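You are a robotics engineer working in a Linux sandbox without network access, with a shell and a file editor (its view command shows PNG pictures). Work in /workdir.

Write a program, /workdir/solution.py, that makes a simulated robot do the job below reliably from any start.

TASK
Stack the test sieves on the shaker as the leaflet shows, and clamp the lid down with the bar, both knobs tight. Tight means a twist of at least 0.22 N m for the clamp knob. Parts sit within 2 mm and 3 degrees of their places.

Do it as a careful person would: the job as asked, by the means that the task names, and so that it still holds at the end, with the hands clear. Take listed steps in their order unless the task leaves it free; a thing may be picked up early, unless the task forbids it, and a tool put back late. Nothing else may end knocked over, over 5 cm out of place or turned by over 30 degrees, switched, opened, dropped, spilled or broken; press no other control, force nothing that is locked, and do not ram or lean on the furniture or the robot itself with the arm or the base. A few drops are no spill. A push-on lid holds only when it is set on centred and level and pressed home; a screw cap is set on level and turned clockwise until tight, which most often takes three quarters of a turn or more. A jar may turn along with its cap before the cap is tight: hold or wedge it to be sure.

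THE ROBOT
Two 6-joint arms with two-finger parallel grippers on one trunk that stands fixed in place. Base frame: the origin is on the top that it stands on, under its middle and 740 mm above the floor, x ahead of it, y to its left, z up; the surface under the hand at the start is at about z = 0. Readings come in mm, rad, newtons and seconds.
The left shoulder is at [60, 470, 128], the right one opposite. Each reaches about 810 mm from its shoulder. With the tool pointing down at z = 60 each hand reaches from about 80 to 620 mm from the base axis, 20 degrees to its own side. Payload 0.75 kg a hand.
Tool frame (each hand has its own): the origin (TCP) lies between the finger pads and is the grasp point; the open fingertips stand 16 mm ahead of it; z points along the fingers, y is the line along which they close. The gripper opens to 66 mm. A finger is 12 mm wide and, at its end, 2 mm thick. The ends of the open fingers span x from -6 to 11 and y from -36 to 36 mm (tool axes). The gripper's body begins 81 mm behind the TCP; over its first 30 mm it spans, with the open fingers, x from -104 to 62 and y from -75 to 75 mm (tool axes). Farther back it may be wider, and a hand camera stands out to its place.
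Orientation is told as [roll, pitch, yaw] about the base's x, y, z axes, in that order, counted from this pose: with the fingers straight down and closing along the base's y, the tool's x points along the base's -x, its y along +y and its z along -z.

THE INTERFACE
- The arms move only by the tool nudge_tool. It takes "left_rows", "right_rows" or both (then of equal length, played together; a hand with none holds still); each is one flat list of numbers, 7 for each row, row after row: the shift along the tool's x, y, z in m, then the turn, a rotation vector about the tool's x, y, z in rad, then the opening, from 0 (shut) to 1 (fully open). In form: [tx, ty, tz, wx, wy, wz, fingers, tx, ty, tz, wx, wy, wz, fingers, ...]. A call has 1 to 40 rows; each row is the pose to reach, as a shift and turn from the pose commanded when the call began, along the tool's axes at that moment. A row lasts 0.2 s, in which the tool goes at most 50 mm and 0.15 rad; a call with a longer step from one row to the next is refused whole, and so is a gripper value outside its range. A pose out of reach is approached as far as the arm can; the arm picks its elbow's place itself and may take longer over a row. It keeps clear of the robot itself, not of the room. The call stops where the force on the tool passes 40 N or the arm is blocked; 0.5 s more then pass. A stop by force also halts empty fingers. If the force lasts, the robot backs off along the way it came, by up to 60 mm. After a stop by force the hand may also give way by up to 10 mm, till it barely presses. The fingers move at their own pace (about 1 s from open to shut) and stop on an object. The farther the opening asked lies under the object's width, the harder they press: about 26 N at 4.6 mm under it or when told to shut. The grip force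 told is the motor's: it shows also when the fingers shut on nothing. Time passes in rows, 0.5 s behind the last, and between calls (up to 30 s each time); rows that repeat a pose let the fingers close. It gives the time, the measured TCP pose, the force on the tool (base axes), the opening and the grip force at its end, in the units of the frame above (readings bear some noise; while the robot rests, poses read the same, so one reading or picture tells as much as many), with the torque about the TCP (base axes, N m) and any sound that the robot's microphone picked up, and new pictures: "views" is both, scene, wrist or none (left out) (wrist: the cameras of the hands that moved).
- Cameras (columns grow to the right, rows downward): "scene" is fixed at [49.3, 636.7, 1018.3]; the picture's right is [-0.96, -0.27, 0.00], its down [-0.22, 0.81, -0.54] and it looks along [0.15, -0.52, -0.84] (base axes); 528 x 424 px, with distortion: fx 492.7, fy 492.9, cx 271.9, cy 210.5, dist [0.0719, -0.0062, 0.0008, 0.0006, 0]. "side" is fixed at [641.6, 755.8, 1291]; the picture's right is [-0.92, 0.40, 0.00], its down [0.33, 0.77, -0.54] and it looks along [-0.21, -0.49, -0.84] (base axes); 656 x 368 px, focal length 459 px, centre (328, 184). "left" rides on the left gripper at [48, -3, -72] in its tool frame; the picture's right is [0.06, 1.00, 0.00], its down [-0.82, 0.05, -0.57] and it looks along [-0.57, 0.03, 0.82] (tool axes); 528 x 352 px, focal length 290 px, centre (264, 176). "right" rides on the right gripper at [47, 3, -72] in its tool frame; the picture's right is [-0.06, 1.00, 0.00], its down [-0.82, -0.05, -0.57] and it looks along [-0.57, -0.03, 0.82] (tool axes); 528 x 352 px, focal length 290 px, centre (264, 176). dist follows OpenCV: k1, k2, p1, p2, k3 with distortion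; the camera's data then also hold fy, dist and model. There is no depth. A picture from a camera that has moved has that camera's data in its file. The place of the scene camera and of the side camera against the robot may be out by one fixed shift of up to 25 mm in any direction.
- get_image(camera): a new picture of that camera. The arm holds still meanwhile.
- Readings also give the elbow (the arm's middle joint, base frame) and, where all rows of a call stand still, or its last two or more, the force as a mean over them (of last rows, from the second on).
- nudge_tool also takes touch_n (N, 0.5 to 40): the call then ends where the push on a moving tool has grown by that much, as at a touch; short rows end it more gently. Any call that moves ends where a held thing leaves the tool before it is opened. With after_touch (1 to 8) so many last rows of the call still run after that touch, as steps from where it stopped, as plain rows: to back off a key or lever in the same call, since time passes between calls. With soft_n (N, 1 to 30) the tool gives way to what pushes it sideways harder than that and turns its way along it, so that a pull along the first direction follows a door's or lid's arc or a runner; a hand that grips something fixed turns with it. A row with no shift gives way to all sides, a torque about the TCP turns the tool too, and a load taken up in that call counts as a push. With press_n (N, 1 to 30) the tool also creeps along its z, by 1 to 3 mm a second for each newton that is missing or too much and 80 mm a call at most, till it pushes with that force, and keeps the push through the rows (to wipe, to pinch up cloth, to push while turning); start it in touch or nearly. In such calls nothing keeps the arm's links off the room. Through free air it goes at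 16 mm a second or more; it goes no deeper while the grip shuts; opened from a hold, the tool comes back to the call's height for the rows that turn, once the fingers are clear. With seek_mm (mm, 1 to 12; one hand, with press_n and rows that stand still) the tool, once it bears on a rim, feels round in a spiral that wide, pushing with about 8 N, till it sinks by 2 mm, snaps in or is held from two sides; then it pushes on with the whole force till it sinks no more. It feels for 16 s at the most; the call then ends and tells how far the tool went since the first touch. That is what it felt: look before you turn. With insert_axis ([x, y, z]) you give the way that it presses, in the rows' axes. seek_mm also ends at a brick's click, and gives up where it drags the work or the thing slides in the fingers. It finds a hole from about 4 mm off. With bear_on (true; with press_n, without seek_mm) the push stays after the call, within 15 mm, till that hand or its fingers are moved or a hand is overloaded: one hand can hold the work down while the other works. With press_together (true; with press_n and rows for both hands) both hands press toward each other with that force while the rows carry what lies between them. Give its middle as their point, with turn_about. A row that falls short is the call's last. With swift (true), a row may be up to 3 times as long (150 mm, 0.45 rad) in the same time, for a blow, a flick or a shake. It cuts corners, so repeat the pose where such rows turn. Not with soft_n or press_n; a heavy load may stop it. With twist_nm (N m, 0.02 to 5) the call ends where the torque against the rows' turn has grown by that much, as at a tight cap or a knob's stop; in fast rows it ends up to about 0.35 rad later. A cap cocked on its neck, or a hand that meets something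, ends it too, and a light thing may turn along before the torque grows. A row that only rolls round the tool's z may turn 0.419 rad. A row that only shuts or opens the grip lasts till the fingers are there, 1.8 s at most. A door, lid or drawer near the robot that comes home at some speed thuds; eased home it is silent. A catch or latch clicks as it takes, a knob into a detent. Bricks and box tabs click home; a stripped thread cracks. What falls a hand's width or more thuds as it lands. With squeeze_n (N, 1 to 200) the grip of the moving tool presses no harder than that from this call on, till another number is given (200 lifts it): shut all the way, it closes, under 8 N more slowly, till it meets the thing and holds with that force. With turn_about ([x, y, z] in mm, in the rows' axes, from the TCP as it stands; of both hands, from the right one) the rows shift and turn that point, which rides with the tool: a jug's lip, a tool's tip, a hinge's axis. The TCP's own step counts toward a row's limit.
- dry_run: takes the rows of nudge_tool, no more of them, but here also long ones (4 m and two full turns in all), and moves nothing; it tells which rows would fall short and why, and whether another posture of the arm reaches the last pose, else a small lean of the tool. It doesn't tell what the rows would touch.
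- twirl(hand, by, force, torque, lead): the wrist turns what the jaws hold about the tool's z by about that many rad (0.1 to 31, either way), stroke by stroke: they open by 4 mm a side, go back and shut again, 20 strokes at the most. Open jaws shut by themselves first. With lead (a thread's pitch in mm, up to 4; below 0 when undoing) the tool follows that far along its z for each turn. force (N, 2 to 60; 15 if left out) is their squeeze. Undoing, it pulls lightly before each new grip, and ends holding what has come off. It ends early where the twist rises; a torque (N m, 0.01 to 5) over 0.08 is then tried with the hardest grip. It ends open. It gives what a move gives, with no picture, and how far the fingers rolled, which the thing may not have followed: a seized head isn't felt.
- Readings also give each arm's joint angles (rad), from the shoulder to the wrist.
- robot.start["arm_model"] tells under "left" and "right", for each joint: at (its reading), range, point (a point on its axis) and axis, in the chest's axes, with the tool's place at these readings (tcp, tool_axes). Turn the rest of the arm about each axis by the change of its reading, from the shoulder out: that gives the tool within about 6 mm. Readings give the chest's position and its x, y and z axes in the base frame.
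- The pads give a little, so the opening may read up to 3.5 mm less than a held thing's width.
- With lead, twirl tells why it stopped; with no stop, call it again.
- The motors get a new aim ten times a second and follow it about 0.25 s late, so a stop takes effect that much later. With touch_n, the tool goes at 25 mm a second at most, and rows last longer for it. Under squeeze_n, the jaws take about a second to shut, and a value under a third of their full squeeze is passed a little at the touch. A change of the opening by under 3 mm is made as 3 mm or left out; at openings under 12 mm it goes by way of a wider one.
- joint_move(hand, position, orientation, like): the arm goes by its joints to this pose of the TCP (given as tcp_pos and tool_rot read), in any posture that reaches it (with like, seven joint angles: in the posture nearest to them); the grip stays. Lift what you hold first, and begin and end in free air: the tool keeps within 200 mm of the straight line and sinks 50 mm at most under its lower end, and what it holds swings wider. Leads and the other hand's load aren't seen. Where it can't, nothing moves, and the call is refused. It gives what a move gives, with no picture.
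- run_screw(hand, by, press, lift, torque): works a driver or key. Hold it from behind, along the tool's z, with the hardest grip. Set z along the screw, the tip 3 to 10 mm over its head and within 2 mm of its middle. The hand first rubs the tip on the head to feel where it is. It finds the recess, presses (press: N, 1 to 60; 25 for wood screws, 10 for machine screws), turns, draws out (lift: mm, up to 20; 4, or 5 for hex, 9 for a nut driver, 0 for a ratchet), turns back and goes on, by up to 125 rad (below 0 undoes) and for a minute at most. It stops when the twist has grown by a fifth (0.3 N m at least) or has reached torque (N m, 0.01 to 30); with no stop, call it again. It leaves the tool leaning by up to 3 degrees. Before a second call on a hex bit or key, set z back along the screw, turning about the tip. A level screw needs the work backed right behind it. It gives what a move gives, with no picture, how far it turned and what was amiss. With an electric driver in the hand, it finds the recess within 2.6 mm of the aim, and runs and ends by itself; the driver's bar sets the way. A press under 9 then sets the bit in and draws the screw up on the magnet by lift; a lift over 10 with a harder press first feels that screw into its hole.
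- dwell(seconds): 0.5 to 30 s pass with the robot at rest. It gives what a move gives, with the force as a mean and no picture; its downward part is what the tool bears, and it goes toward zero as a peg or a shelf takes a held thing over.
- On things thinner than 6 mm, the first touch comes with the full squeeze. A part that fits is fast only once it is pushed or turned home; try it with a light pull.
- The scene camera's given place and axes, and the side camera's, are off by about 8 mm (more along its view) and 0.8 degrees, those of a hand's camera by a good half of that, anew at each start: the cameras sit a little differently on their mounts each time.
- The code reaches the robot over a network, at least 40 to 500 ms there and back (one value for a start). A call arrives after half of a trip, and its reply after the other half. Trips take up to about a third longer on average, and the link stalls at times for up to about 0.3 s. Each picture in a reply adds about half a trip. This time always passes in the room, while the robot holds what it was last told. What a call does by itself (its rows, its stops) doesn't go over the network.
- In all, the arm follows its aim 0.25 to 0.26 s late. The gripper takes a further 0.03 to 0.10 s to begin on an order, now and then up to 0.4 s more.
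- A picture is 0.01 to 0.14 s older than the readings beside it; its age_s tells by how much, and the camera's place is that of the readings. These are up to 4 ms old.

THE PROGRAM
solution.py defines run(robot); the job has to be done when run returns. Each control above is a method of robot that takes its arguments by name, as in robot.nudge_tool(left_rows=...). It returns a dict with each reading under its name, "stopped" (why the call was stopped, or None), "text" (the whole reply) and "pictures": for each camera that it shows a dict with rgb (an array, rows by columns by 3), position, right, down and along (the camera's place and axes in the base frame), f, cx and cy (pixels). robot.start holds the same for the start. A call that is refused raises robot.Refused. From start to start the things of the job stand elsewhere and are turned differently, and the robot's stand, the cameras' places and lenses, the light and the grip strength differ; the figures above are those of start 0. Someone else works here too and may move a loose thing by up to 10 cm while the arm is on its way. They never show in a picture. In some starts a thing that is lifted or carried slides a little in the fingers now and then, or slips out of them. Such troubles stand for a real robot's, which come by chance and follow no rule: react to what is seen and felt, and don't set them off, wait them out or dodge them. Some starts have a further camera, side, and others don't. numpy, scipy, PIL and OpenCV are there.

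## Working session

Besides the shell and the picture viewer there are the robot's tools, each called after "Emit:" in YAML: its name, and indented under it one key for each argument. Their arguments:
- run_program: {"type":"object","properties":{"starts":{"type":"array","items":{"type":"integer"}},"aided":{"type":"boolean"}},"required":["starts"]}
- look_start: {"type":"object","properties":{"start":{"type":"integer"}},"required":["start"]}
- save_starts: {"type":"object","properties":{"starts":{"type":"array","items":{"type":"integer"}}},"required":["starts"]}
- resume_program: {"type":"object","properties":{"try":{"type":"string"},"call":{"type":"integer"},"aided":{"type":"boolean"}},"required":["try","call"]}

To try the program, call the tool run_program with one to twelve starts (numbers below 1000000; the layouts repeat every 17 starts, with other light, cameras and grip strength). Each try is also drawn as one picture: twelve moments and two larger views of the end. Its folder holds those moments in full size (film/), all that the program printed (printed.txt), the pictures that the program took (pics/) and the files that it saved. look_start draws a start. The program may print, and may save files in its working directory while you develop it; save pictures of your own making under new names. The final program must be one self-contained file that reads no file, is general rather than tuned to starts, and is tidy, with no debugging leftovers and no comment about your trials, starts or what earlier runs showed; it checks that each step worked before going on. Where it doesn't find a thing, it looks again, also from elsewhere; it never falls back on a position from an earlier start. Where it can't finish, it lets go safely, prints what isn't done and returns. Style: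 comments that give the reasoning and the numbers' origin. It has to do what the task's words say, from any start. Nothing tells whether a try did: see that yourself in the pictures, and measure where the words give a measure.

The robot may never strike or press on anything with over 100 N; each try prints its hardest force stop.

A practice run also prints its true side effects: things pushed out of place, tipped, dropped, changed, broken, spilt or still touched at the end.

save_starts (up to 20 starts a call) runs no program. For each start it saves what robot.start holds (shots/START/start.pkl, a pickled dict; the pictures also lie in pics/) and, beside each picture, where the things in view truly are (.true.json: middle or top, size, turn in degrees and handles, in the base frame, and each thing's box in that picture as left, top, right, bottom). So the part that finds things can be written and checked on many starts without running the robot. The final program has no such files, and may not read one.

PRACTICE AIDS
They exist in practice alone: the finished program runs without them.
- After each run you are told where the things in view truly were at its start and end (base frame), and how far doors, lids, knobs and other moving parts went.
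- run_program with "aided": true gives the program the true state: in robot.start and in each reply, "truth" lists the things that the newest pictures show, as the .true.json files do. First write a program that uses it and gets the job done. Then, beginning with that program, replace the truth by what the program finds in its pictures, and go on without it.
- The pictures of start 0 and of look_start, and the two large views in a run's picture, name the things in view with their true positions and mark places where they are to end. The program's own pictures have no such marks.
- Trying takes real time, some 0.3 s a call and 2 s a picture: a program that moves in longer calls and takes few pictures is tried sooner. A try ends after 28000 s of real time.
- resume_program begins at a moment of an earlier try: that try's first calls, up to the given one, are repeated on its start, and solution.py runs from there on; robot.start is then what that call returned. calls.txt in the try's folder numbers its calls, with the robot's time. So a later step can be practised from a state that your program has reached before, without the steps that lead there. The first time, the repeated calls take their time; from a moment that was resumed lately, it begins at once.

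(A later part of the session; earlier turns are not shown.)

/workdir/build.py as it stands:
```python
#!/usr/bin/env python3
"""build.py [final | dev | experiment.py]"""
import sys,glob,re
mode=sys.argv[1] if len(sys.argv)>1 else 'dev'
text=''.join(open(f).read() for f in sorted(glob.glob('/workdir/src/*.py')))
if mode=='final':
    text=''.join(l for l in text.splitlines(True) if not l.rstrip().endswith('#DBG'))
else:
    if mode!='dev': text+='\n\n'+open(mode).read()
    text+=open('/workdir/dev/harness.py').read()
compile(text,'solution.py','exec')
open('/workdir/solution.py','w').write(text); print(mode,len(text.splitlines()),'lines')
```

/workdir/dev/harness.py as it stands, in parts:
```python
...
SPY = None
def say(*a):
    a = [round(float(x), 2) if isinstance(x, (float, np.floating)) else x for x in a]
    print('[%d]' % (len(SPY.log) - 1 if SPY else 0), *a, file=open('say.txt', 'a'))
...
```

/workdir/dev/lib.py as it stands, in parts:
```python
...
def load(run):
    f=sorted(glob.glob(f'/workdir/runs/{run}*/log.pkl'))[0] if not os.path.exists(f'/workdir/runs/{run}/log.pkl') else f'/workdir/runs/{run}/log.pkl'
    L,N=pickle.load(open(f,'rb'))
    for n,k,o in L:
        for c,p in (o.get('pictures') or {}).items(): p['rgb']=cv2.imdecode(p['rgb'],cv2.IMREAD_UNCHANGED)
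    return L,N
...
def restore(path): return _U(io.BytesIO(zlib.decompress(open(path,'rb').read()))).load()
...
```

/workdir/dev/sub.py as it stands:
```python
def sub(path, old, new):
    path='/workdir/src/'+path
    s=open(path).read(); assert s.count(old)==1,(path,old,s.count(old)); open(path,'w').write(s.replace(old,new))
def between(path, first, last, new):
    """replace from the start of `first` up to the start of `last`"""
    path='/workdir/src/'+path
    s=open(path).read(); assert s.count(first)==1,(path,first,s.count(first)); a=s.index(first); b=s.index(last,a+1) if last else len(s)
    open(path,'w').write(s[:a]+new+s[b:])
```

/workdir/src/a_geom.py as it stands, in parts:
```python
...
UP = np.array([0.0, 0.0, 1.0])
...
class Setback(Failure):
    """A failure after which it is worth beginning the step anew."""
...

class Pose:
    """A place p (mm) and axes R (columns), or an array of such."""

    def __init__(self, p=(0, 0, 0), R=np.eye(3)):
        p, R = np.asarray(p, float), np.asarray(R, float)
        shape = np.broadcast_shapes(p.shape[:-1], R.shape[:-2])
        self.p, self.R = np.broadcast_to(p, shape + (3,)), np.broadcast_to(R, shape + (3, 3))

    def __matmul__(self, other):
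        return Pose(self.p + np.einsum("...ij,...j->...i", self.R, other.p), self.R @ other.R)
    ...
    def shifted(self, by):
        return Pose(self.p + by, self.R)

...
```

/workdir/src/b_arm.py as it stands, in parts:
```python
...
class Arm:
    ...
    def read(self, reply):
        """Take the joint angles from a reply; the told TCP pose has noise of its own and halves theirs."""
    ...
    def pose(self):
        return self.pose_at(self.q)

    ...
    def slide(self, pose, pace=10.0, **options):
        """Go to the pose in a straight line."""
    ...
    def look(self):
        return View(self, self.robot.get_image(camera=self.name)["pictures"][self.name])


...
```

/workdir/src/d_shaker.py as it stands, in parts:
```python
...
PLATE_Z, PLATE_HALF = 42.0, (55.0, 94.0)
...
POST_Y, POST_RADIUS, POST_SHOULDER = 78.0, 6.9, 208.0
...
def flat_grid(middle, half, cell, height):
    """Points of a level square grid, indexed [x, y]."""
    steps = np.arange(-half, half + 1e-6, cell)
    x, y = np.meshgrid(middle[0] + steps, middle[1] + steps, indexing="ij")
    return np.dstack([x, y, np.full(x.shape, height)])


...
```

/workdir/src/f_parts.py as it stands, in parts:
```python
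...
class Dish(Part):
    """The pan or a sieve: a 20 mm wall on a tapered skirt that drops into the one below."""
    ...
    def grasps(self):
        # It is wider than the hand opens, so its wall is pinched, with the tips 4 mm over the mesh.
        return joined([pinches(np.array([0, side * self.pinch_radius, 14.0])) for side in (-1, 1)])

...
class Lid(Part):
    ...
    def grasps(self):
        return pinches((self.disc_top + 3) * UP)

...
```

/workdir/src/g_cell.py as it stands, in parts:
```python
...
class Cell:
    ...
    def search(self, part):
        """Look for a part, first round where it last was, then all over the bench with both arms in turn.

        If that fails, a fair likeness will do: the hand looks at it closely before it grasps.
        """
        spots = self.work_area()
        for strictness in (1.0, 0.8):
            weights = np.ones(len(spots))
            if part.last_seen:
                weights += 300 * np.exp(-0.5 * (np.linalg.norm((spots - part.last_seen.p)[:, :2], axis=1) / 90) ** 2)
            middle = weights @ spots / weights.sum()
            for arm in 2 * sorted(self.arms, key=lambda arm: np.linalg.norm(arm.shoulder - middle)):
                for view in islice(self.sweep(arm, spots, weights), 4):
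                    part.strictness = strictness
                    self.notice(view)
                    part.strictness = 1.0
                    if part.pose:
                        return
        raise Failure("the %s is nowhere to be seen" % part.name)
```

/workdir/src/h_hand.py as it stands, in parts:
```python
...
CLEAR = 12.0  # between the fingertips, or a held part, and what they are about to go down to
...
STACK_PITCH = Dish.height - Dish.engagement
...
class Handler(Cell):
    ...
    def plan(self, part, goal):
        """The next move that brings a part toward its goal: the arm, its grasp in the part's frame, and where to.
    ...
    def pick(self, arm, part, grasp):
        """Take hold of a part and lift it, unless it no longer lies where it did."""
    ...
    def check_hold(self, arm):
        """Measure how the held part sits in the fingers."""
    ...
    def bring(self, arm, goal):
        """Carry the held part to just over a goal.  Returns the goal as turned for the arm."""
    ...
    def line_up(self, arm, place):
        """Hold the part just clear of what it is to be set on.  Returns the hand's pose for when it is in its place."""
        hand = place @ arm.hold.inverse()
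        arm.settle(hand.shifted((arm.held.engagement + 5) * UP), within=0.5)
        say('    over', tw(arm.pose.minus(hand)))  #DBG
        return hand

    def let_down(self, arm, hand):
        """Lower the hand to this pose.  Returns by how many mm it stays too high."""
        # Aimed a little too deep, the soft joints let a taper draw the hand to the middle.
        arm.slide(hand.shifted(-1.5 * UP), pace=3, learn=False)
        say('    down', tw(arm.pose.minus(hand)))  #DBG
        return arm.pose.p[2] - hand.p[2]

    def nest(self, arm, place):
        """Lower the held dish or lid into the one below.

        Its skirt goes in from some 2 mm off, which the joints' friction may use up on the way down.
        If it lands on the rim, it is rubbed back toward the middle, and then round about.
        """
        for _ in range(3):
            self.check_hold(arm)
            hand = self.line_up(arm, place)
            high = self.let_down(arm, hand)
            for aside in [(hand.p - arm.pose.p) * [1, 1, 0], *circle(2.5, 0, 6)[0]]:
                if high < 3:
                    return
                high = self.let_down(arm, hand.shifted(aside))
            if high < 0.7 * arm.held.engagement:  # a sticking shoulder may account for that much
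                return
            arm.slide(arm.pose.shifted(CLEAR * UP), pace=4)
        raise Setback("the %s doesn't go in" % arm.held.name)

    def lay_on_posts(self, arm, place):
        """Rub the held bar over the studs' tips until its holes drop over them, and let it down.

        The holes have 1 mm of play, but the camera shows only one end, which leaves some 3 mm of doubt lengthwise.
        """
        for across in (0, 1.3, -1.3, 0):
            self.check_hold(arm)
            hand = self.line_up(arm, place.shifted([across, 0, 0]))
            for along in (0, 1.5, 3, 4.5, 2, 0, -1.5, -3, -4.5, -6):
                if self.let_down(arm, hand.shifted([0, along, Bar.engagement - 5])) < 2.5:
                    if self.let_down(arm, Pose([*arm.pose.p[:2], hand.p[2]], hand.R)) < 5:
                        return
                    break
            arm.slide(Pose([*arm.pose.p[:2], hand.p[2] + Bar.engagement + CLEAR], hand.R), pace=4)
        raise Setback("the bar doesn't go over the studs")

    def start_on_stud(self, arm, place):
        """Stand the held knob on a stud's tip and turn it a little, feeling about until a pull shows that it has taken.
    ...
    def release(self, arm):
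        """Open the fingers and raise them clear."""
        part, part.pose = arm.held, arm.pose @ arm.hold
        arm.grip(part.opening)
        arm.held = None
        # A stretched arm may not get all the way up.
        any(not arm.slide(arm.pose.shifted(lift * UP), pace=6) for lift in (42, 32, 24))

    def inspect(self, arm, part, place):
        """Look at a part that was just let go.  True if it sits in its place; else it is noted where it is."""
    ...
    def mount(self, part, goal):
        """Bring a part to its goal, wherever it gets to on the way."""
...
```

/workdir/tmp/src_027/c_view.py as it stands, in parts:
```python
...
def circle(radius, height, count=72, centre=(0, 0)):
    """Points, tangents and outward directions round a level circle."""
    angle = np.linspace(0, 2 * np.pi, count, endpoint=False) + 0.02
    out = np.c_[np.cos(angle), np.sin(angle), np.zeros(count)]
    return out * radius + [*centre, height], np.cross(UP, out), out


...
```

```bash
cd /workdir; cat > tmp/r7.py <<'E'
import pickle,glob,numpy as np,sys
np.set_printoptions(precision=1,suppress=True,linewidth=200)
Y={0:20,2:20,5:20,12:20,14:20,1:-30,15:-30,8:-30,4:-80}
al=[]
for f in sorted(sum((glob.glob('runs/%s_*/log.pkl'%p) for p in sys.argv[1:]),[])):
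    L,N=pickle.load(open(f,'rb')); lay=int(f.split('start')[1].split('/')[0])%17
    ax=np.array([278 if lay in(8,11) else 328,Y.get(lay,120)]); last={}
    for n,k,o in L:
        for t in o.get('truth') or []:
            c=np.array(t['centre'])
            if 'sieve' in t['name'] and c[2]>50 and np.hypot(*(c[:2]-ax))<8 and min(abs(c[2]-z) for z in(56,76,96,116,136,156,176,195))<1: last[int((c[2]-46)//20)]=c[:2]-ax
    if len(last)==8: print(f[5:-8],' '.join('%d,%d'%tuple(last[i]) for i in range(8))); al.append([last[i] for i in range(8)])
al=np.array(al); print(np.sqrt((al**2).mean(0)-1/12).T.round(2).tolist(), np.unique((al**2).sum(-1),return_counts=True))
E
python tmp/r7.py 023 024 025 026 027
```

```text
023_start1 0,1 1,1 1,1 0,1 0,0 -1,0 -1,0 -1,-1
023_start3 -1,1 -1,1 -1,0 0,0 0,-1 0,-1 0,0 0,0
023_start4 0,-1 0,0 0,0 0,0 0,0 0,-1 -1,0 -1,0
023_start5 0,0 0,0 0,0 0,0 0,0 0,0 0,0 0,0
023_start6 0,0 1,-1 1,-2 1,-1 0,0 0,0 0,-1 0,0
023_start7 0,0 -1,0 0,0 0,0 0,0 0,0 0,-1 0,0
023_start8 0,0 0,0 0,1 1,1 0,0 0,0 0,0 1,1
023_start9 0,0 0,0 0,1 0,1 0,0 0,0 0,-1 0,0
024_start11 0,0 -1,0 -1,0 -1,0 0,1 0,1 0,1 -1,0
024_start12 0,0 0,0 0,0 0,0 0,0 -1,0 -1,0 0,0
024_start13 0,0 0,0 -1,0 0,0 -1,-1 -1,0 -1,0 -1,1
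024_start3 0,0 0,0 0,-1 0,0 0,0 0,0 0,0 0,-1
024_start6 0,0 0,0 0,-1 0,-1 0,-1 -1,-1 -1,0 0,0
024_start8 0,0 0,0 1,0 1,0 0,0 1,0 0,0 0,0
024_start9 0,0 0,0 -1,0 -1,0 0,-1 0,0 0,0 0,0
025_start0 0,0 0,0 1,0 1,0 0,0 0,1 0,1 0,0
026_start19 0,0 0,0 0,0 0,-1 0,-1 0,0 0,0 0,0
026_start20 0,0 0,0 -1,0 -1,0 -1,0 -1,0 0,0 0,0
026_start26 0,0 0,-1 0,-1 0,-1 1,-1 0,-1 0,-1 0,-1
026_start27 -1,0 0,0 1,0 1,-1 0,-1 0,0 0,0 0,0
026_start32 0,1 -1,1 0,1 0,1 0,1 -1,0 -1,0 -1,0
026_start33 0,-1 0,-1 0,-1 0,0 0,0 0,0 0,0 0,0
027_start17 0,1 0,0 0,0 -1,-1 -1,0 0,0 -1,0 -1,-1
027_start18 0,0 0,0 -1,0 0,0 -1,-1 -1,0 0,-1 -1,-1
027_start21 1,0 1,0 1,-1 0,0 0,0 1,0 0,0 0,0
027_start22 0,0 -1,0 0,-1 0,0 0,0 0,0 0,0 0,1
027_start25 -1,0 0,0 0,0 0,0 -1,0 0,0 0,0 0,0
027_start26 0,0 0,-1 0,-1 0,-1 0,0 -1,-1 -1,-1 -1,-2
027_start31 0,1 0,1 1,0 0,0 0,0 0,1 0,1 0,1
027_start32 0,0 0,0 1,0 0,0 0,0 -1,0 -1,1 0,1
[[0.22, 0.43, 0.62, 0.47, 0.34, 0.53, 0.47, 0.47], [0.39, 0.43, 0.65, 0.53, 0.5, 0.43, 0.5, 0.62]] (array([0., 1., 2., 5.]), array([118,  97,  23,   2]))
```

```bash
cd /workdir; cat > tmp/r8.py <<'E'
import pickle,glob,re,numpy as np,sys
np.set_printoptions(precision=2,suppress=True,linewidth=200)
Y={0:20,2:20,5:20,12:20,14:20,1:-30,15:-30,8:-30,4:-80}
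R=[]
for f in sorted(sum((glob.glob('runs/%s_*/log.pkl'%p) for p in sys.argv[1:]),[])):
    L,N=pickle.load(open(f,'rb')); lay=int(f.split('start')[1].split('/')[0])%17
    ax=np.array([278 if lay in(8,11) else 328,Y.get(lay,120)])
    F={i:k for t,i,k in N if t=='fit' and k.get('kind')=='inspect'}; n=0
    for l in open(f.replace('log.pkl','say.txt')):
        if 'PLAN' in l: n=0
        m=re.search(r'down \[(.*?)\]',l)
        if m: down=np.array(m[1].split(),float); n+=1
        m=re.match(r'\[(\d+)\]   inspect (\w+)',l)
        if m and m[2] not in('bar','knob') and n==1:
            k=F[int(m[1])]; z=k['guess'][0][2]
            if z<40: continue
            T=[np.array(t['centre']) for t in L[int(m[1])][2].get('truth') or [] if 'sieve' in t['name'] and abs(t['centre'][2]-z-13.5)<2 and np.hypot(*(np.array(t['centre'][:2])-ax))<8]
            if T: R.append(np.r_[T[0][:2]-ax,down[:2],k['pose'][0][:2]])
R=np.array(R); print(len(R),'rms',np.sqrt((R**2).mean(0)))
for a in (0,1):
    for name,cols in (('down',[2+a]),('inspect',[4+a]),('both',[2+a,4+a])):
        A=np.c_[R[:,cols],np.ones(len(R))]; w=np.linalg.lstsq(A,R[:,a],rcond=None)[0]; print('xy'[a],name,w,'resid',np.sqrt(np.var(A@w-R[:,a])-1/12).round(2),'of',np.sqrt(np.var(R[:,a])-1/12).round(2))
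print(R[np.hypot(R[:,4],R[:,5])>1.6])
E
python tmp/r8.py 023 024 025 026 027
```

```text
222 rms [0.59 0.77 0.49 0.54 0.53 0.59]
x down [ 0.75 -0.18] resid 0.37 of 0.51
x inspect [ 0.67 -0.14] resid 0.37 of 0.51
x both [ 0.42  0.39 -0.17] resid 0.34 of 0.51
y down [ 0.9  -0.05] resid 0.52 of 0.71
y inspect [ 0.87 -0.02] resid 0.49 of 0.71
y both [ 0.36  0.6  -0.02] resid 0.48 of 0.71
[[ 1.    2.    1.16  1.13  0.74  1.46]
 [-1.    1.   -0.62  0.65  0.24  1.89]
 [ 0.   -2.   -0.07 -1.85  0.28 -1.95]
 [-1.   -1.   -0.82 -1.15 -1.03 -1.29]
 [ 1.    1.    1.43  0.67  2.11  0.7 ]
 [ 1.   -2.    1.57 -1.61  1.45 -1.42]]
```

```bash
cd /workdir; python - <<'E'
exec(open('/workdir/dev/sub.py').read())
H='h_hand.py'
between(H,'    def nest(self, arm, place):','    def lay_on_posts','''    def nest(self, arm, place):
        """Lower the held dish or lid into the one below, trying a little aside if it lands on the rim.

        Its skirt goes in from some 2 mm off, which the joints' friction may use up on the way down.
        It is lifted between tries, for rubbing would drag the stack off centre.
        """
        asides = flat_grid((0, 0), 2.5, 0.5, 0).reshape(-1, 3)
        odds = bell(asides, 1.2)
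        for attempt in range(6):
            self.check_hold(arm)
            aside = asides[odds.argmax()]
            hand = self.line_up(arm, place.shifted(aside))
            high = self.let_down(arm, hand)
            if high > 2.5:  # it may only be the shoulder that sticks
                self.let_down(arm, hand.shifted(-2 * UP))
            # On the rim it may swing in the fingers and let the hand come down all the same.
            self.check_hold(arm)
            skirt = (arm.pose @ arm.hold)(circle(Dish.floor_radius, 0, 12)[0]) - place.p
            say('    skirt', skirt.mean(0), skirt[:, 2].max())  #DBG
            if skirt[:, 2].max() < 0.7 * Dish.engagement or (attempt > 2 and high < 2):
                return self.centre(arm, hand, place)
            odds *= (1 - 0.8 * bell(asides - aside, 1.2)) * (1 - 0.8 * bell(asides - skirt.mean(0), 2))
            arm.slide(arm.pose.shifted(CLEAR * UP), pace=4)
        raise Setback("the %s doesn't go in" % arm.held.name)

    def centre(self, arm, hand, place):
        """Draw the seated part to the middle; each joint of the stack has 0.7 mm of play, and that adds up."""
        for _ in range(3):
            off = ((arm.pose @ arm.hold).p - place.p) * [1, 1, 0]
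            say('    off', off)  #DBG
            if np.linalg.norm(off) < 0.9:
                break
            hand = hand.shifted(-0.8 * off)
            self.let_down(arm, hand)

''')
sub('a_geom.py','''class Pose:
''','''def bell(offsets, width):
    """A bell curve over the level part of offsets (n, 3), 1 at its top."""
    return np.exp(-0.5 * (offsets[:, :2] ** 2).sum(1) / width ** 2)


class Pose:
''')
sub('g_cell.py','weights += 300 * np.exp(-0.5 * (np.linalg.norm((spots - part.last_seen.p)[:, :2], axis=1) / 90) ** 2)','weights += 300 * bell(spots - part.last_seen.p, 90)')
E
cat > dev/e9.py <<'E'
def tr(arm):
    arm.look(); o = SPY.log[-1][2]
    return [(np.round(t['centre'], 1).tolist(), t['tilt']) for t in o.get('truth') or [] if 'sieve' in t['name'] and t['centre'][2] > 40]
def run(robot):
    job = restore('/workdir/runs/027_start32/ckpt_249.z'); JOB.append(job)
    for a in job.arms: a.read(robot.start); a.shunned = []
    for p in job.parts: p.cramped = False; p.last_seen = None
    centre = job.centre
    for index, part in ((6, job.dishes[6]), (7, job.lid)):
        goal = Pose([0, 0, PLATE_Z + index * STACK_PITCH])
        arm, grasp, target = job.plan(part, goal); job.pick(arm, part, grasp); place = job.bring(arm, target)
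        job.centre = lambda arm, hand, _: centre(arm, hand, place)
        for k, off in enumerate(np.vstack([circle(2.6, 0, 5)[0], np.zeros(3)])):
            if k: arm.slide(arm.pose.shifted(15 * UP), pace=4)
            say('---', off)
            try: job.nest(arm, place.shifted(off))
            except Setback as s: say(s)
            say('TRUTH', tr(arm))
        job.release(arm); part.placed = job.inspect(arm, part, place); say('TRUTH', tr(arm))
E
./build.py dev/e9.py
```

```text
dev/e9.py 2113 lines
```

Emit:
resume_program:
  try: "027_start32"
  call: 249
  aided: true

```text
start 32: the program ran to its end; ended at 1087 s after 207 calls; force stops 0; side effects: none; picture: runs/030_start32/film.png
truly, at the start (base frame, mm): sieve pan middle [116.0, -64.0, 14.0], turned 35.0 degrees; test sieve middle [224.0, 177.0, 14.0], turned -44.0 degrees; test sieve middle [113.0, -318.0, 14.0], turned -73.0 degrees; test sieve middle [400.0, 280.0, 14.0], turned -81.0 degrees; test sieve middle [470.0, -67.0, 14.0], turned -92.0 degrees; test sieve middle [178.0, 302.0, 14.0], turned -5.0 degrees; test sieve middle [388.0, 168.0, 14.0], turned -168.0 degrees; sieve lid middle [291.0, -302.0, 13.0], turned -121.0 degrees; clamp bar middle [397.0, -192.0, 6.0], turned 8.0 degrees; clamp knob middle [412.0, 416.0, 10.0], turned 162.0 degrees; clamp knob middle [486.0, 231.0, 10.0], turned -179.0 degrees; bar rest middle [463.0, -280.0, 7.0], turned -90.0 degrees; leaflet middle [652.0, -29.0, 133.0], turned -89.0 degrees
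truly, at the end (base frame, mm): sieve pan middle [328.0, -30.0, 56.0], turned 36.0 degrees; test sieve middle [329.0, -30.0, 76.0], turned 137.0 degrees; test sieve middle [328.0, -29.0, 96.0], turned 47.0 degrees; test sieve middle [328.0, -29.0, 116.0], turned -172.0 degrees; test sieve middle [328.0, -29.0, 136.0], turned -170.0 degrees; test sieve middle [327.0, -30.0, 156.0], turned 165.0 degrees; test sieve middle [328.0, -30.0, 176.0], turned -107.0 degrees; sieve lid middle [328.0, -29.0, 195.0], turned 89.0 degrees; clamp bar middle [397.0, -192.0, 6.0], turned 8.0 degrees; clamp knob middle [412.0, 416.0, 10.0], turned 162.0 degrees; clamp knob middle [486.0, 231.0, 10.0], turned -179.0 degrees; leaflet middle [652.0, -29.0, 133.0], turned -89.0 degrees; bar rest middle [463.0, -280.0, 7.0], turned -90.0 degrees
```

```bash
cd /workdir; grep -v "share.*iv" runs/030_start32/say.txt | sed -n '/---/,$p' | grep -v -E "over|route|pick| at |width|bring|hold  " | sed -E 's/ +/ /g; s/(down|over) \[ ?(\S+) (\S+) (\S+) .*/\1 \2 \3 \4/; s/TRUTH.*\(\[(.*)\], (.*)\), \(\[(.*)\], (.*)\)\]/T \1 t\2 | \3 t\4/' | cut -c1-110
```

```text
[15] --- [2.6 0.05 0. ]
[18] down -0.2 -0.42 3.33
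[19] down -0.59 0.08 3.43
[20] hold SLID [39. 90.] w 3.0 [-0.69 0.11 -2.65 1.05 -1.36 3.56] share 0.67
[20] skirt [ 0.33 -0.19 5.49] 7.15
[22] hold SLID [ 51. 105.] w 2.8 [ 0.18 0.03 2.82 -0.69 -0.2 -2.36] share 0.76
[25] down 0.04 0.08 -0.03
[26] skirt [-1.45 0.52 0.05] 0.19
[26] off [1.15 0.58 0. ]
[27] down 0.76 0.61 -0.91
[27] off [ 1. 0.66 -0. ]
[28] down 0.91 1.15 -0.32
[28] off [ 0.33 0.76 -0. ]
[29] T 328.0, -30.0, 156.0 t0 | 328.0, -29.0, 176.0 t1
[30] --- [0.75 2.49 0. ]
[33] down -0.08 -0.08 0.3
[34] skirt [-0.14 -0.18 0.25] 0.36
[34] off [0.62 2.31 0. ]
[35] down 0.8 1.27 1.11
[35] off [1.11 1.78 0. ]
[36] down 0.52 0.79 3.86
[36] off [ 0.07 -0.17 0. ]
[37] T 327.0, -29.0, 156.0 t0 | 327.0, -30.0, 180.0 t1
[38] --- [-2.13 1.49 0. ]
[44] down -0.17 -0.03 1.94
[45] skirt [ 0.01 -0.08 2.69] 3.03
[45] off [-2.12 1.4 0. ]
[46] down -0.83 -0.77 -0.63
[46] off [-1.2 -0.34 -0. ]
[47] down -0.46 -0.21 -0.57
[47] off [0.13 0.42 0. ]
[48] T 326.0, -29.0, 156.0 t0 | 327.0, -29.0, 176.0 t1
[49] --- [-2.07 -1.57 0. ]
[55] down -0.64 -0.18 5.68
[56] down -0.61 -0.63 7.63
[57] skirt [-0.44 -1.14 6.09] 6.88
[63] down -0.12 -0.16 -0.76
[64] skirt [ 1.01 0.74 -0.36] -0.19
[64] off [-1.07 -0.83 -0. ]
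[65] down -0.08 -0.59 -0.43
[65] off [-0.17 -0.67 -0. ]
[66] T 326.0, -30.0, 156.0 t0 | 327.0, -30.0, 176.0 t0
[67] --- [ 0.85 -2.46 0. ]
[71] down 0.16 -0.9 2.45
[72] hold SLID [42. 94.] w 3.0 [-1.13 0.07 -1.83 0.91 1.75 2.95] share 0.72
[72] skirt [ 0.97 -1.86 5.34] 7.18
[74] hold SLID [ 53. 106.] w 2.8 [ 0.54 -0.09 2.26 -0.67 0.08 -2.17] share 0.74
[78] down 0.14 -0.78 -1.06
[79] skirt [-0.76 0.24 -0.25] -0.08
[79] off [ 0.1 -2.22 -0. ]
[80] down -0.37 -1.19 -1.55
[80] off [-0.47 -0.93 -0. ]
[81] down -0.41 -0.76 -1.42
[81] off [-0.09 0.29 -0. ]
[82] T 327.0, -30.0, 156.0 t0 | 327.0, -29.0, 176.0 t0
[83] --- [0. 0. 0.]
[87] down -0.3 -0.37 -0.22
[88] skirt [-0.29 -0.59 0.12] 0.2
[88] off [-0.29 -0.59 0. ]
[89] T 327.0, -30.0, 156.0 t0 | 327.0, -30.0, 176.0 t1
[92] inspect orange sieve [-0.67 -0.45 -0.52 0.03 -0.11 -0. ] share 0.79 scores 132.99 129.9
[93] T 327.0, -30.0, 156.0 t0 | 327.0, -30.0, 176.0 t0
[93] PLAN lid 22.19 22.19 right tilt 10 to [ 0. 0. 182.]
[109] --- [2.6 0.05 0. ]
[114] down -0.26 -0.93 6.39
[115] down 0.29 -0.25 7.62
[116] skirt [1.02 0.11 6.22] 7.15
[121] down -0.34 0.49 0.32
[122] skirt [-1.87 0.83 0.24] 0.74
[122] off [0.73 0.88 0. ]
[123] down 0.05 0.77 0.1
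[123] off [0.53 0.49 0. ]
[124] T 328.0, -29.0, 176.0 t0 | 328.0, -29.0, 195.0 t0
[125] --- [0.75 2.49 0. ]
[129] down 0.31 0.04 4.03
[130] down 0.05 -0.43 5.96
[131] hold SLID [38. 59.] w 22.8 [ 0.98 -0.06 0.37 0.09 2.8 0.09] share 0.76
[131] skirt [0.93 1.89 3.77] 5.95
[135] down 0.48 0.6 0.15
[136] skirt [-0.46 -0.46 0.27] 0.4
[136] off [0.29 2.03 0. ]
[137] down 0.14 1.03 -0.29
[137] off [-0.27 0.81 -0. ]
[138] T 328.0, -29.0, 176.0 t0 | 327.0, -29.0, 195.0 t0
[139] --- [-2.13 1.49 0. ]
[145] down -0.23 -0.73 7.13
[146] down -0.62 -1.17 7.87
[147] skirt [-1.01 -1.28 6.12] 6.68
[151] down -0.34 -0.34 6.
[152] down 0.13 -0.29 6.18
[153] skirt [1.16 1.88 4.58] 6.04
[161] down 0.28 0.26 0.77
[162] skirt [ 1.53 -1.06 0.95] 1.06
[162] off [-0.6 0.43 0. ]
[163] T 327.0, -29.0, 176.0 t0 | 327.0, -29.0, 196.0 t1
[164] --- [-2.07 -1.57 0. ]
[168] down -0.27 0.31 5.82
[169] down 0.2 1.14 5.38
[170] hold SLID [27. 59.] w 22.8 [ 0.16 0.22 -0.74 0.02 -8.39 0.2 ] share 0.91
[170] skirt [-0.27 -1.21 4.17] 8.39
[175] down 0. 0.04 0.66
[176] skirt [-0.19 1.35 0.21] 0.32
[176] off [-2.26 -0.22 0. ]
[177] down -1.2 0.2 0.28
[177] off [-1.71 0.11 -0. ]
[178] down -0.98 0.84 0.17
[178] off [-0.18 0.7 -0. ]
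[179] T 327.0, -29.0, 176.0 t0 | 328.0, -29.0, 195.0 t0
[180] --- [ 0.85 -2.46 0. ]
[184] down 0.18 0.11 5.6
[185] down 0.1 0.83 6.8
[186] skirt [0.76 0.13 5.89] 6.27
[192] down 0.27 1.17 2.17
[193] skirt [-1.52 0.55 2.44] 3.2
[193] off [-0.67 -1.91 0. ]
[194] down 0.43 0.63 0.98
[194] off [ 0.02 -0.83 0. ]
[195] T 327.0, -30.0, 176.0 t0 | 328.0, -29.0, 196.0 t2
[196] --- [0. 0. 0.]
[201] down 0.07 -0.01 0.49
[202] skirt [-0. 0.04 0.28] 0.53
[202] off [-0. 0.04 0. ]
[203] T 328.0, -30.0, 176.0 t0 | 328.0, -29.0, 196.0 t1
[206] inspect lid [-0.3 -0.14 -1.27 -0.92 0.19 0. ] share 0.94 scores 89.93 87.43
[207] T 328.0, -30.0, 176.0 t0 | 328.0, -29.0, 195.0 t0
[207] cpu 11.11 time None
```

```bash
cd /workdir; python - <<'E'
exec(open('/workdir/dev/sub.py').read())
H='h_hand.py'
sub(H,'''            off = ((arm.pose @ arm.hold).p - place.p) * [1, 1, 0]
            say('    off', off)  #DBG
            if np.linalg.norm(off) < 0.9:
                break
            hand = hand.shifted(-0.8 * off)
''','''            off = (arm.pose @ arm.hold).p - place.p
            say('    off', off)  #DBG
            if np.hypot(*off[:2]) < 0.9 and off[2] < 3:
                break
            hand = hand.shifted(-0.8 * off * [1, 1, 0])
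''')
E
cat > dev/e10.py <<'E'
def run(robot):
    job = restore('/workdir/runs/027_start32/ckpt_319.z'); JOB.append(job)
    for a in job.arms: a.read(robot.start); a.shunned = []
    for p in job.parts: p.cramped = False; p.last_seen = None
    job.bar.cramped = True; g = job.bar.grasps(); job.bar.grasps = lambda: g[7:]
    job.mount(job.bar, Pose([0, 0, POST_SHOULDER]))
E
./build.py dev/e10.py
```

```text
dev/e10.py 2100 lines
```

Emit:
resume_program:
  try: "027_start32"
  call: 319
  aided: true

```text
start 32: the program ran to its end; ended at 949 s after 45 calls; force stops 0; side effects: none; picture: runs/031_start32/film.png
truly, at the start (base frame, mm): sieve pan middle [116.0, -64.0, 14.0], turned 35.0 degrees; test sieve middle [224.0, 177.0, 14.0], turned -44.0 degrees; test sieve middle [113.0, -318.0, 14.0], turned -73.0 degrees; test sieve middle [400.0, 280.0, 14.0], turned -81.0 degrees; test sieve middle [470.0, -67.0, 14.0], turned -92.0 degrees; test sieve middle [178.0, 302.0, 14.0], turned -5.0 degrees; test sieve middle [388.0, 168.0, 14.0], turned -168.0 degrees; sieve lid middle [291.0, -302.0, 13.0], turned -121.0 degrees; clamp bar middle [397.0, -192.0, 6.0], turned 8.0 degrees; clamp knob middle [412.0, 416.0, 10.0], turned 162.0 degrees; clamp knob middle [486.0, 231.0, 10.0], turned -179.0 degrees; bar rest middle [463.0, -280.0, 7.0], turned -90.0 degrees; leaflet middle [652.0, -29.0, 133.0], turned -89.0 degrees
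truly, at the end (base frame, mm): sieve pan middle [328.0, -30.0, 56.0], turned 36.0 degrees; test sieve middle [328.0, -30.0, 76.0], turned 137.0 degrees; test sieve middle [329.0, -30.0, 96.0], turned 47.0 degrees; test sieve middle [328.0, -30.0, 116.0], turned -172.0 degrees; test sieve middle [328.0, -30.0, 136.0], turned -171.0 degrees; test sieve middle [327.0, -30.0, 156.0], turned 165.0 degrees; test sieve middle [327.0, -29.0, 176.0], turned -109.0 degrees; sieve lid middle [328.0, -29.0, 195.0], turned 89.0 degrees; clamp bar middle [328.0, -31.0, 214.0], turned -90.0 degrees; clamp knob middle [412.0, 416.0, 10.0], turned 162.0 degrees; clamp knob middle [486.0, 231.0, 10.0], turned -179.0 degrees; bar rest middle [463.0, -280.0, 7.0], turned -90.0 degrees; leaflet middle [652.0, -29.0, 133.0], turned -89.0 degrees
```

```bash
cd /workdir; grep -v "share.*iv" runs/031_start32/say.txt | sed -E 's/ +/ /g' | cut -c1-130 | head -60
```

```text
[0] PLAN bar 22.13 22.13 right tilt 10 to [ 0. 0. 208.]
[1] route 18 [[-2, -3, 252], [49, -59, 257], [104, -151, 55]]
[4] pick bar [ 1.46 -3.11 3.26 4.49 0.42 -1.6 ] [ 71.73 -161.46 0.19]
[5] at [-0.41 -0.07 -0.91 0.34 0.2 -0.1 ]
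[6] pick bar [0.53 0.19 0.35 0.45 0.25 0.14] [ 72.26 -161.27 0.54]
[8] at [-0.98 0.09 -1.65 -0.08 0.2 0.04]
[9] width 29.5 33.5
[11] hold [61. 61.] w 29.5 [ 0.13 0.21 0.03 0.04 -0.43 -0.24] share 0.96
[11] bring 10.19 [0.94 0.37 1.09 0.08 1.58 2.42]
[11] route 18 [[106, -157, 52], [136, -177, 67], [135, -116, 114], [86, -99, 225], [32, -70, 271], [0, -34, 257]]
[17] hold [61. 63.] w 29.5 [ 0.21 -0.06 0.14 0.1 -0.44 0.11] share 0.97
[18] over [-0.05 0.41 24.98 -0.01 -0.14 0.05]
[19] down [-0.98 -0.31 5.66 0.8 -0.49 -0.19]
[20] down [-0.73 -0.94 5.79 0.8 -0.58 -0.16]
[21] down [-0.55 -1.51 5.8 0.68 -0.58 -0.16]
[22] down [-0.74 -1.94 5.97 0.55 -0.45 -0.13]
[23] down [-0.63 0.8 5.63 0.87 -0.49 -0.13]
[24] down [-0.93 2.04 5.48 1.15 -0.48 -0.14]
[25] down [-1.32 3.06 5.36 1.26 -0.43 -0.09]
[26] down [-1.78 2.56 5.43 1.15 -0.49 -0.11]
[27] down [-2.02 3. 5.29 1.25 -0.33 0.09]
[28] down [-2.35 3.21 5.29 1.19 -0.34 0.23]
[30] hold [62. 64.] w 29.5 [ 0.25 -0.01 -0.11 0.08 -0.23 0.16] share 0.97
[32] over [ 0.16 0.16 24.09 -0.05 0.02 0.01]
[33] down [-0.1 -0.02 5.66 0.9 -0.37 0.06]
[34] down [-0.19 -1.26 5.87 0.71 -0.47 -0. ]
[35] down [-0.1 -1.28 5.85 0.59 -0.39 -0.03]
[36] down [-0.19 -0.33 5.74 0.82 -0.47 -0.05]
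[37] down [-0.2 2.19 5.63 1.01 -0.47 -0.09]
[38] down [-0.82 1.47 5.68 1.05 -0.39 -0.15]
[39] down [-0.98 2.23 5.59 1.13 -0.25 -0.13]
[40] down [-1.09 3.35 5.5 1.25 -0.35 -0.17]
[41] down [-0.04 1.36 2.21 0.73 -0.16 -0.12]
[42] down [-0.36 0.65 1.33 0.39 0.07 0.14]
[45] inspect bar [ 0.77 -2.19 -0.28 1.09 0.35 0.14] share 0.92 scores 77.43 73.99
[45] cpu 1.68 time None
```

```bash
cd /workdir; ls; ./build.py dev; wc -l solution.py src/*.py; ls runs | tail -5; free -m
```

```text
build.py
dev
mont.py
pics
runs
shots
solution.py
src
start0
tmp
dev 2092 lines
  2092 solution.py
   106 src/a_geom.py
   250 src/b_arm.py
   225 src/c_view.py
   167 src/d_shaker.py
   162 src/e_room.py
   391 src/f_parts.py
   244 src/g_cell.py
   336 src/h_hand.py
   155 src/i_job.py
  4128 total
028_start44
028_start45
029_start32
030_start32
031_start32
               total        used        free      shared  buff/cache   available
Mem:            3987         395        3412          13         418        3592
Swap:              0           0           0
```

Emit:
run_program:
  starts: [46,47,48,49,50,54]

```text
start 46: the program ran to its end; ended at 1469 s after 600 calls; force stops 0; side effects: none; picture: runs/032_start46/film.png
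truly, at the start (base frame, mm): sieve pan middle [255.0, -211.0, 14.0], turned 5.0 degrees; test sieve middle [188.0, 159.0, 14.0], turned -146.0 degrees; test sieve middle [190.0, -334.0, 14.0], turned -85.0 degrees; test sieve middle [466.0, 416.0, 14.0], turned 169.0 degrees; test sieve middle [139.0, -14.0, 14.0], turned -27.0 degrees; test sieve middle [263.0, 473.0, 14.0], turned 63.0 degrees; test sieve middle [293.0, 328.0, 14.0], turned 174.0 degrees; sieve lid middle [298.0, -401.0, 13.0], turned -171.0 degrees; clamp bar middle [483.0, -245.0, 20.0], turned -98.0 degrees; clamp knob middle [402.0, 295.0, 10.0], turned -135.0 degrees; clamp knob middle [303.0, 186.0, 10.0], turned -19.0 degrees; bar rest middle [483.0, -245.0, 7.0], turned -98.0 degrees
truly, at the end (base frame, mm): sieve pan middle [328.0, 19.0, 56.0], turned 145.0 degrees; test sieve middle [328.0, 19.0, 76.0], turned 13.0 degrees; test sieve middle [328.0, 20.0, 96.0], turned 54.0 degrees; test sieve middle [328.0, 20.0, 116.0], turned 48.0 degrees; test sieve middle [328.0, 20.0, 136.0], turned -177.0 degrees; test sieve middle [328.0, 20.0, 156.0], turned 122.0 degrees; test sieve middle [328.0, 20.0, 176.0], turned -26.0 degrees; sieve lid middle [328.0, 20.0, 195.0], turned 9.0 degrees; clamp bar middle [329.0, 21.0, 214.0], turned -90.0 degrees; clamp knob middle [328.0, 98.0, 230.0], turned -65.0 degrees; clamp knob middle [328.0, -58.0, 230.0], turned -15.0 degrees; bar rest middle [483.0, -245.0, 7.0], turned -97.0 degrees; sealed pellet jar middle [658.0, -540.0, 63.0], turned -85.0 degrees
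The sieves are stacked and the lid is clamped.

start 47: the program ran to its end; ended at 1844 s after 677 calls; force stops 0; side effects: none; picture: runs/032_start47/film.png
truly, at the start (base frame, mm): sieve pan middle [369.0, -99.0, 14.0], turned -85.0 degrees; test sieve middle [185.0, 220.0, 14.0], turned 98.0 degrees; test sieve middle [118.0, -231.0, 14.0], turned -38.0 degrees; test sieve middle [347.0, 420.0, 14.0], turned -78.0 degrees; test sieve middle [259.0, -128.0, 14.0], turned 76.0 degrees; test sieve middle [244.0, 557.0, 14.0], turned -61.0 degrees; test sieve middle [302.0, 288.0, 14.0], turned -96.0 degrees; sieve lid middle [180.0, 21.0, 13.0], turned -107.0 degrees; clamp bar middle [396.0, -304.0, 6.0], turned -133.0 degrees; clamp knob middle [168.0, 131.0, 10.0], turned 25.0 degrees; clamp knob middle [209.0, 372.0, 10.0], turned 81.0 degrees; bar rest middle [463.0, -130.0, 7.0], turned -90.0 degrees; leaflet middle [643.0, 103.0, 133.0], turned -88.0 degrees
truly, at the end (base frame, mm): sieve pan middle [328.0, 120.0, 56.0], turned 137.0 degrees; test sieve middle [328.0, 120.0, 76.0], turned -113.0 degrees; test sieve middle [329.0, 120.0, 96.0], turned -168.0 degrees; test sieve middle [328.0, 120.0, 116.0], turned 53.0 degrees; test sieve middle [328.0, 120.0, 136.0], turned -172.0 degrees; test sieve middle [328.0, 119.0, 156.0], turned -79.0 degrees; test sieve middle [328.0, 120.0, 176.0], turned 40.0 degrees; sieve lid middle [328.0, 120.0, 195.0], turned -7.0 degrees; clamp bar middle [328.0, 120.0, 214.0], turned 90.0 degrees; clamp knob middle [328.0, 42.0, 230.0], turned 76.0 degrees; clamp knob middle [328.0, 198.0, 230.0], turned 169.0 degrees; sealed pellet jar middle [638.0, -540.0, 63.0], turned -84.0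 degrees; sealed pellet jar middle [658.0, -440.0, 63.0], turned -85.0 degrees
the orange sieve is not where it was; trying again
The sieves are stacked and the lid is clamped.

start 48: the program ran to its end; ended at 1312 s after 489 calls; force stops 0; side effects: none; picture: runs/032_start48/film.png
truly, at the start (base frame, mm): sieve pan middle [379.0, -224.0, 14.0], turned -93.0 degrees; test sieve middle [188.0, 160.0, 14.0], turned 155.0 degrees; test sieve middle [144.0, -145.0, 14.0], turned -122.0 degrees; test sieve middle [422.0, 275.0, 14.0], turned -171.0 degrees; test sieve middle [265.0, -160.0, 14.0], turned -98.0 degrees; test sieve middle [263.0, 447.0, 14.0], turned 162.0 degrees; test sieve middle [291.0, 281.0, 14.0], turned -77.0 degrees; sieve lid middle [223.0, -417.0, 13.0], turned 57.0 degrees; clamp bar middle [511.0, -353.0, 6.0], turned 161.0 degrees; clamp knob middle [510.0, 324.0, 10.0], turned -67.0 degrees; clamp knob middle [97.0, 187.0, 10.0], turned 6.0 degrees; bar rest middle [463.0, -230.0, 7.0], turned -90.0 degrees; leaflet middle [617.0, -36.0, 133.0], turned -92.0 degrees
truly, at the end (base frame, mm): sieve pan middle [328.0, 19.0, 56.0], turned 47.0 degrees; test sieve middle [328.0, 19.0, 76.0], turned -24.0 degrees; test sieve middle [328.0, 18.0, 96.0], turned 67.0 degrees; test sieve middle [328.0, 19.0, 116.0], turned -62.0 degrees; test sieve middle [328.0, 20.0, 136.0], turned -18.0 degrees; test sieve middle [328.0, 20.0, 156.0], turned -127.0 degrees; test sieve middle [328.0, 20.0, 176.0], turned 80.0 degrees; sieve lid middle [328.0, 20.0, 195.0], turned -103.0 degrees; clamp bar middle [327.0, 20.0, 214.0], turned 90.0 degrees; clamp knob middle [328.0, 98.0, 230.0], turned -48.0 degrees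; clamp knob middle [206.0, -61.0, 10.0], turned -35.0 degrees; bar rest middle [463.0, -230.0, 7.0], turned -90.0 degrees; leaflet middle [617.0, -36.0, 133.0], turned -92.0 degrees
the orange sieve is not where it was; trying again
  r = _umath_linalg.det(a, signature=signature)
Stopped: SVD did not converge.  Not done: screw the right knob down; make sure that both knobs are tight.
the left arm was held up: row 1 (row 1: the arm is stretched; short by 22.0 mm and 0.035 rad)

start 49: the program ran to its end; ended at 1701 s after 647 calls; force stops 0; side effects: none; picture: runs/032_start49/film.png
truly, at the start (base frame, mm): sieve pan middle [116.0, -64.0, 14.0], turned 35.0 degrees; test sieve middle [224.0, 177.0, 14.0], turned -44.0 degrees; test sieve middle [113.0, -318.0, 14.0], turned -73.0 degrees; test sieve middle [400.0, 280.0, 14.0], turned -81.0 degrees; test sieve middle [470.0, -68.0, 14.0], turned -92.0 degrees; test sieve middle [178.0, 302.0, 14.0], turned -5.0 degrees; test sieve middle [388.0, 168.0, 14.0], turned -168.0 degrees; sieve lid middle [291.0, -303.0, 13.0], turned -121.0 degrees; clamp bar middle [397.0, -192.0, 6.0], turned 8.0 degrees; clamp knob middle [412.0, 416.0, 10.0], turned 162.0 degrees; clamp knob middle [486.0, 230.0, 10.0], turned -179.0 degrees; bar rest middle [463.0, -280.0, 7.0], turned -90.0 degrees
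truly, at the end (base frame, mm): sieve pan middle [328.0, -29.0, 56.0], turned -105.0 degrees; test sieve middle [328.0, -30.0, 76.0], turned 138.0 degrees; test sieve middle [328.0, -29.0, 96.0], turned 48.0 degrees; test sieve middle [328.0, -30.0, 116.0], turned -141.0 degrees; test sieve middle [328.0, -30.0, 136.0], turned -173.0 degrees; test sieve middle [328.0, -30.0, 156.0], turned 164.0 degrees; test sieve middle [328.0, -30.0, 176.0], turned -99.0 degrees; sieve lid middle [328.0, -29.0, 195.0], turned 89.0 degrees; clamp bar middle [328.0, -30.0, 214.0], turned -90.0 degrees; clamp knob middle [328.0, 48.0, 230.0], turned -71.0 degrees; clamp knob middle [328.0, -108.0, 230.0], turned -108.0 degrees; bar rest middle [463.0, -280.0, 7.0], turned -90.0 degrees
the blue sieve is not where it was; trying again
The sieves are stacked and the lid is clamped.

start 50: the program ran to its end; ended at 1841 s after 702 calls; force stops 0; side effects: none; picture: runs/032_start50/film.png
truly, at the start (base frame, mm): sieve pan middle [274.0, -148.0, 14.0], turned 155.0 degrees; test sieve middle [314.0, 337.0, 14.0], turned -115.0 degrees; test sieve middle [131.0, 137.0, 14.0], turned 43.0 degrees; test sieve middle [408.0, 485.0, 14.0], turned 5.0 degrees; test sieve middle [494.0, 117.0, 14.0], turned -95.0 degrees; test sieve middle [232.0, 513.0, 14.0], turned -10.0 degrees; test sieve middle [453.0, 249.0, 14.0], turned -114.0 degrees; sieve lid middle [331.0, -296.0, 13.0], turned -46.0 degrees; clamp bar middle [485.0, -211.0, 16.0], turned -96.0 degrees; clamp knob middle [428.0, 395.0, 10.0], turned 10.0 degrees; clamp knob middle [531.0, 426.0, 10.0], turned -115.0 degrees; sealed pellet jar middle [638.0, -540.0, 63.0], turned -84.0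 degrees; sealed pellet jar middle [658.0, -440.0, 63.0], turned -85.0 degrees
truly, at the end (base frame, mm): sieve pan middle [328.0, 119.0, 56.0], turned 77.0 degrees; test sieve middle [328.0, 119.0, 76.0], turned 103.0 degrees; test sieve middle [328.0, 118.0, 96.0], turned -168.0 degrees; test sieve middle [328.0, 119.0, 116.0], turned -134.0 degrees; test sieve middle [328.0, 120.0, 136.0], turned 167.0 degrees; test sieve middle [328.0, 119.0, 156.0], turned -19.0 degrees; test sieve middle [328.0, 119.0, 176.0], turned -56.0 degrees; sieve lid middle [328.0, 120.0, 195.0], turned -86.0 degrees; clamp bar middle [328.0, 120.0, 214.0], turned 90.0 degrees; clamp knob middle [328.0, 42.0, 230.0], turned 58.0 degrees; clamp knob middle [328.0, 198.0, 230.0], turned -55.0 degrees; sealed pellet jar middle [638.0, -540.0, 63.0], turned -84.0 degrees
The sieves are stacked and the lid is clamped.

start 54: the program ran to its end; ended at 1619 s after 665 calls; force stops 0; side effects: none; picture: runs/032_start54/film.png
truly, at the start (base frame, mm): sieve pan middle [363.0, -58.0, 14.0], turned 179.0 degrees; test sieve middle [105.0, 158.0, 14.0], turned 76.0 degrees; test sieve middle [165.0, 38.0, 14.0], turned 121.0 degrees; test sieve middle [572.0, 511.0, 14.0], turned -66.0 degrees; test sieve middle [167.0, -248.0, 14.0], turned 142.0 degrees; test sieve middle [336.0, 529.0, 14.0], turned -56.0 degrees; test sieve middle [383.0, 332.0, 14.0], turned 1.0 degrees; sieve lid middle [289.0, -177.0, 13.0], turned 7.0 degrees; clamp bar middle [473.0, -171.0, 20.0], turned -91.0 degrees; clamp knob middle [217.0, 400.0, 10.0], turned -14.0 degrees; clamp knob middle [280.0, 305.0, 10.0], turned -73.0 degrees; sealed pellet jar middle [638.0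, -540.0, 63.0], turned -84.0 degrees; sealed pellet jar middle [658.0, -440.0, 63.0], turned -85.0 degrees
truly, at the end (base frame, mm): sieve pan middle [329.0, 120.0, 56.0], turned 17.0 degrees; test sieve middle [328.0, 120.0, 76.0], turned -122.0 degrees; test sieve middle [328.0, 120.0, 96.0], turned -99.0 degrees; test sieve middle [328.0, 119.0, 116.0], turned -7.0 degrees; test sieve middle [328.0, 119.0, 136.0], turned 71.0 degrees; test sieve middle [328.0, 119.0, 156.0], turned -75.0 degrees; test sieve middle [328.0, 120.0, 176.0], turned 51.0 degrees; sieve lid middle [328.0, 120.0, 195.0], turned -23.0 degrees; clamp bar middle [328.0, 120.0, 214.0], turned -90.0 degrees; clamp knob middle [328.0, 198.0, 230.0], turned 57.0 degrees; clamp knob middle [328.0, 42.0, 230.0], turned 86.0 degrees; sealed pellet jar middle [638.0, -540.0, 63.0], turned -84.0 degrees
The sieves are stacked and the lid is clamped.
```

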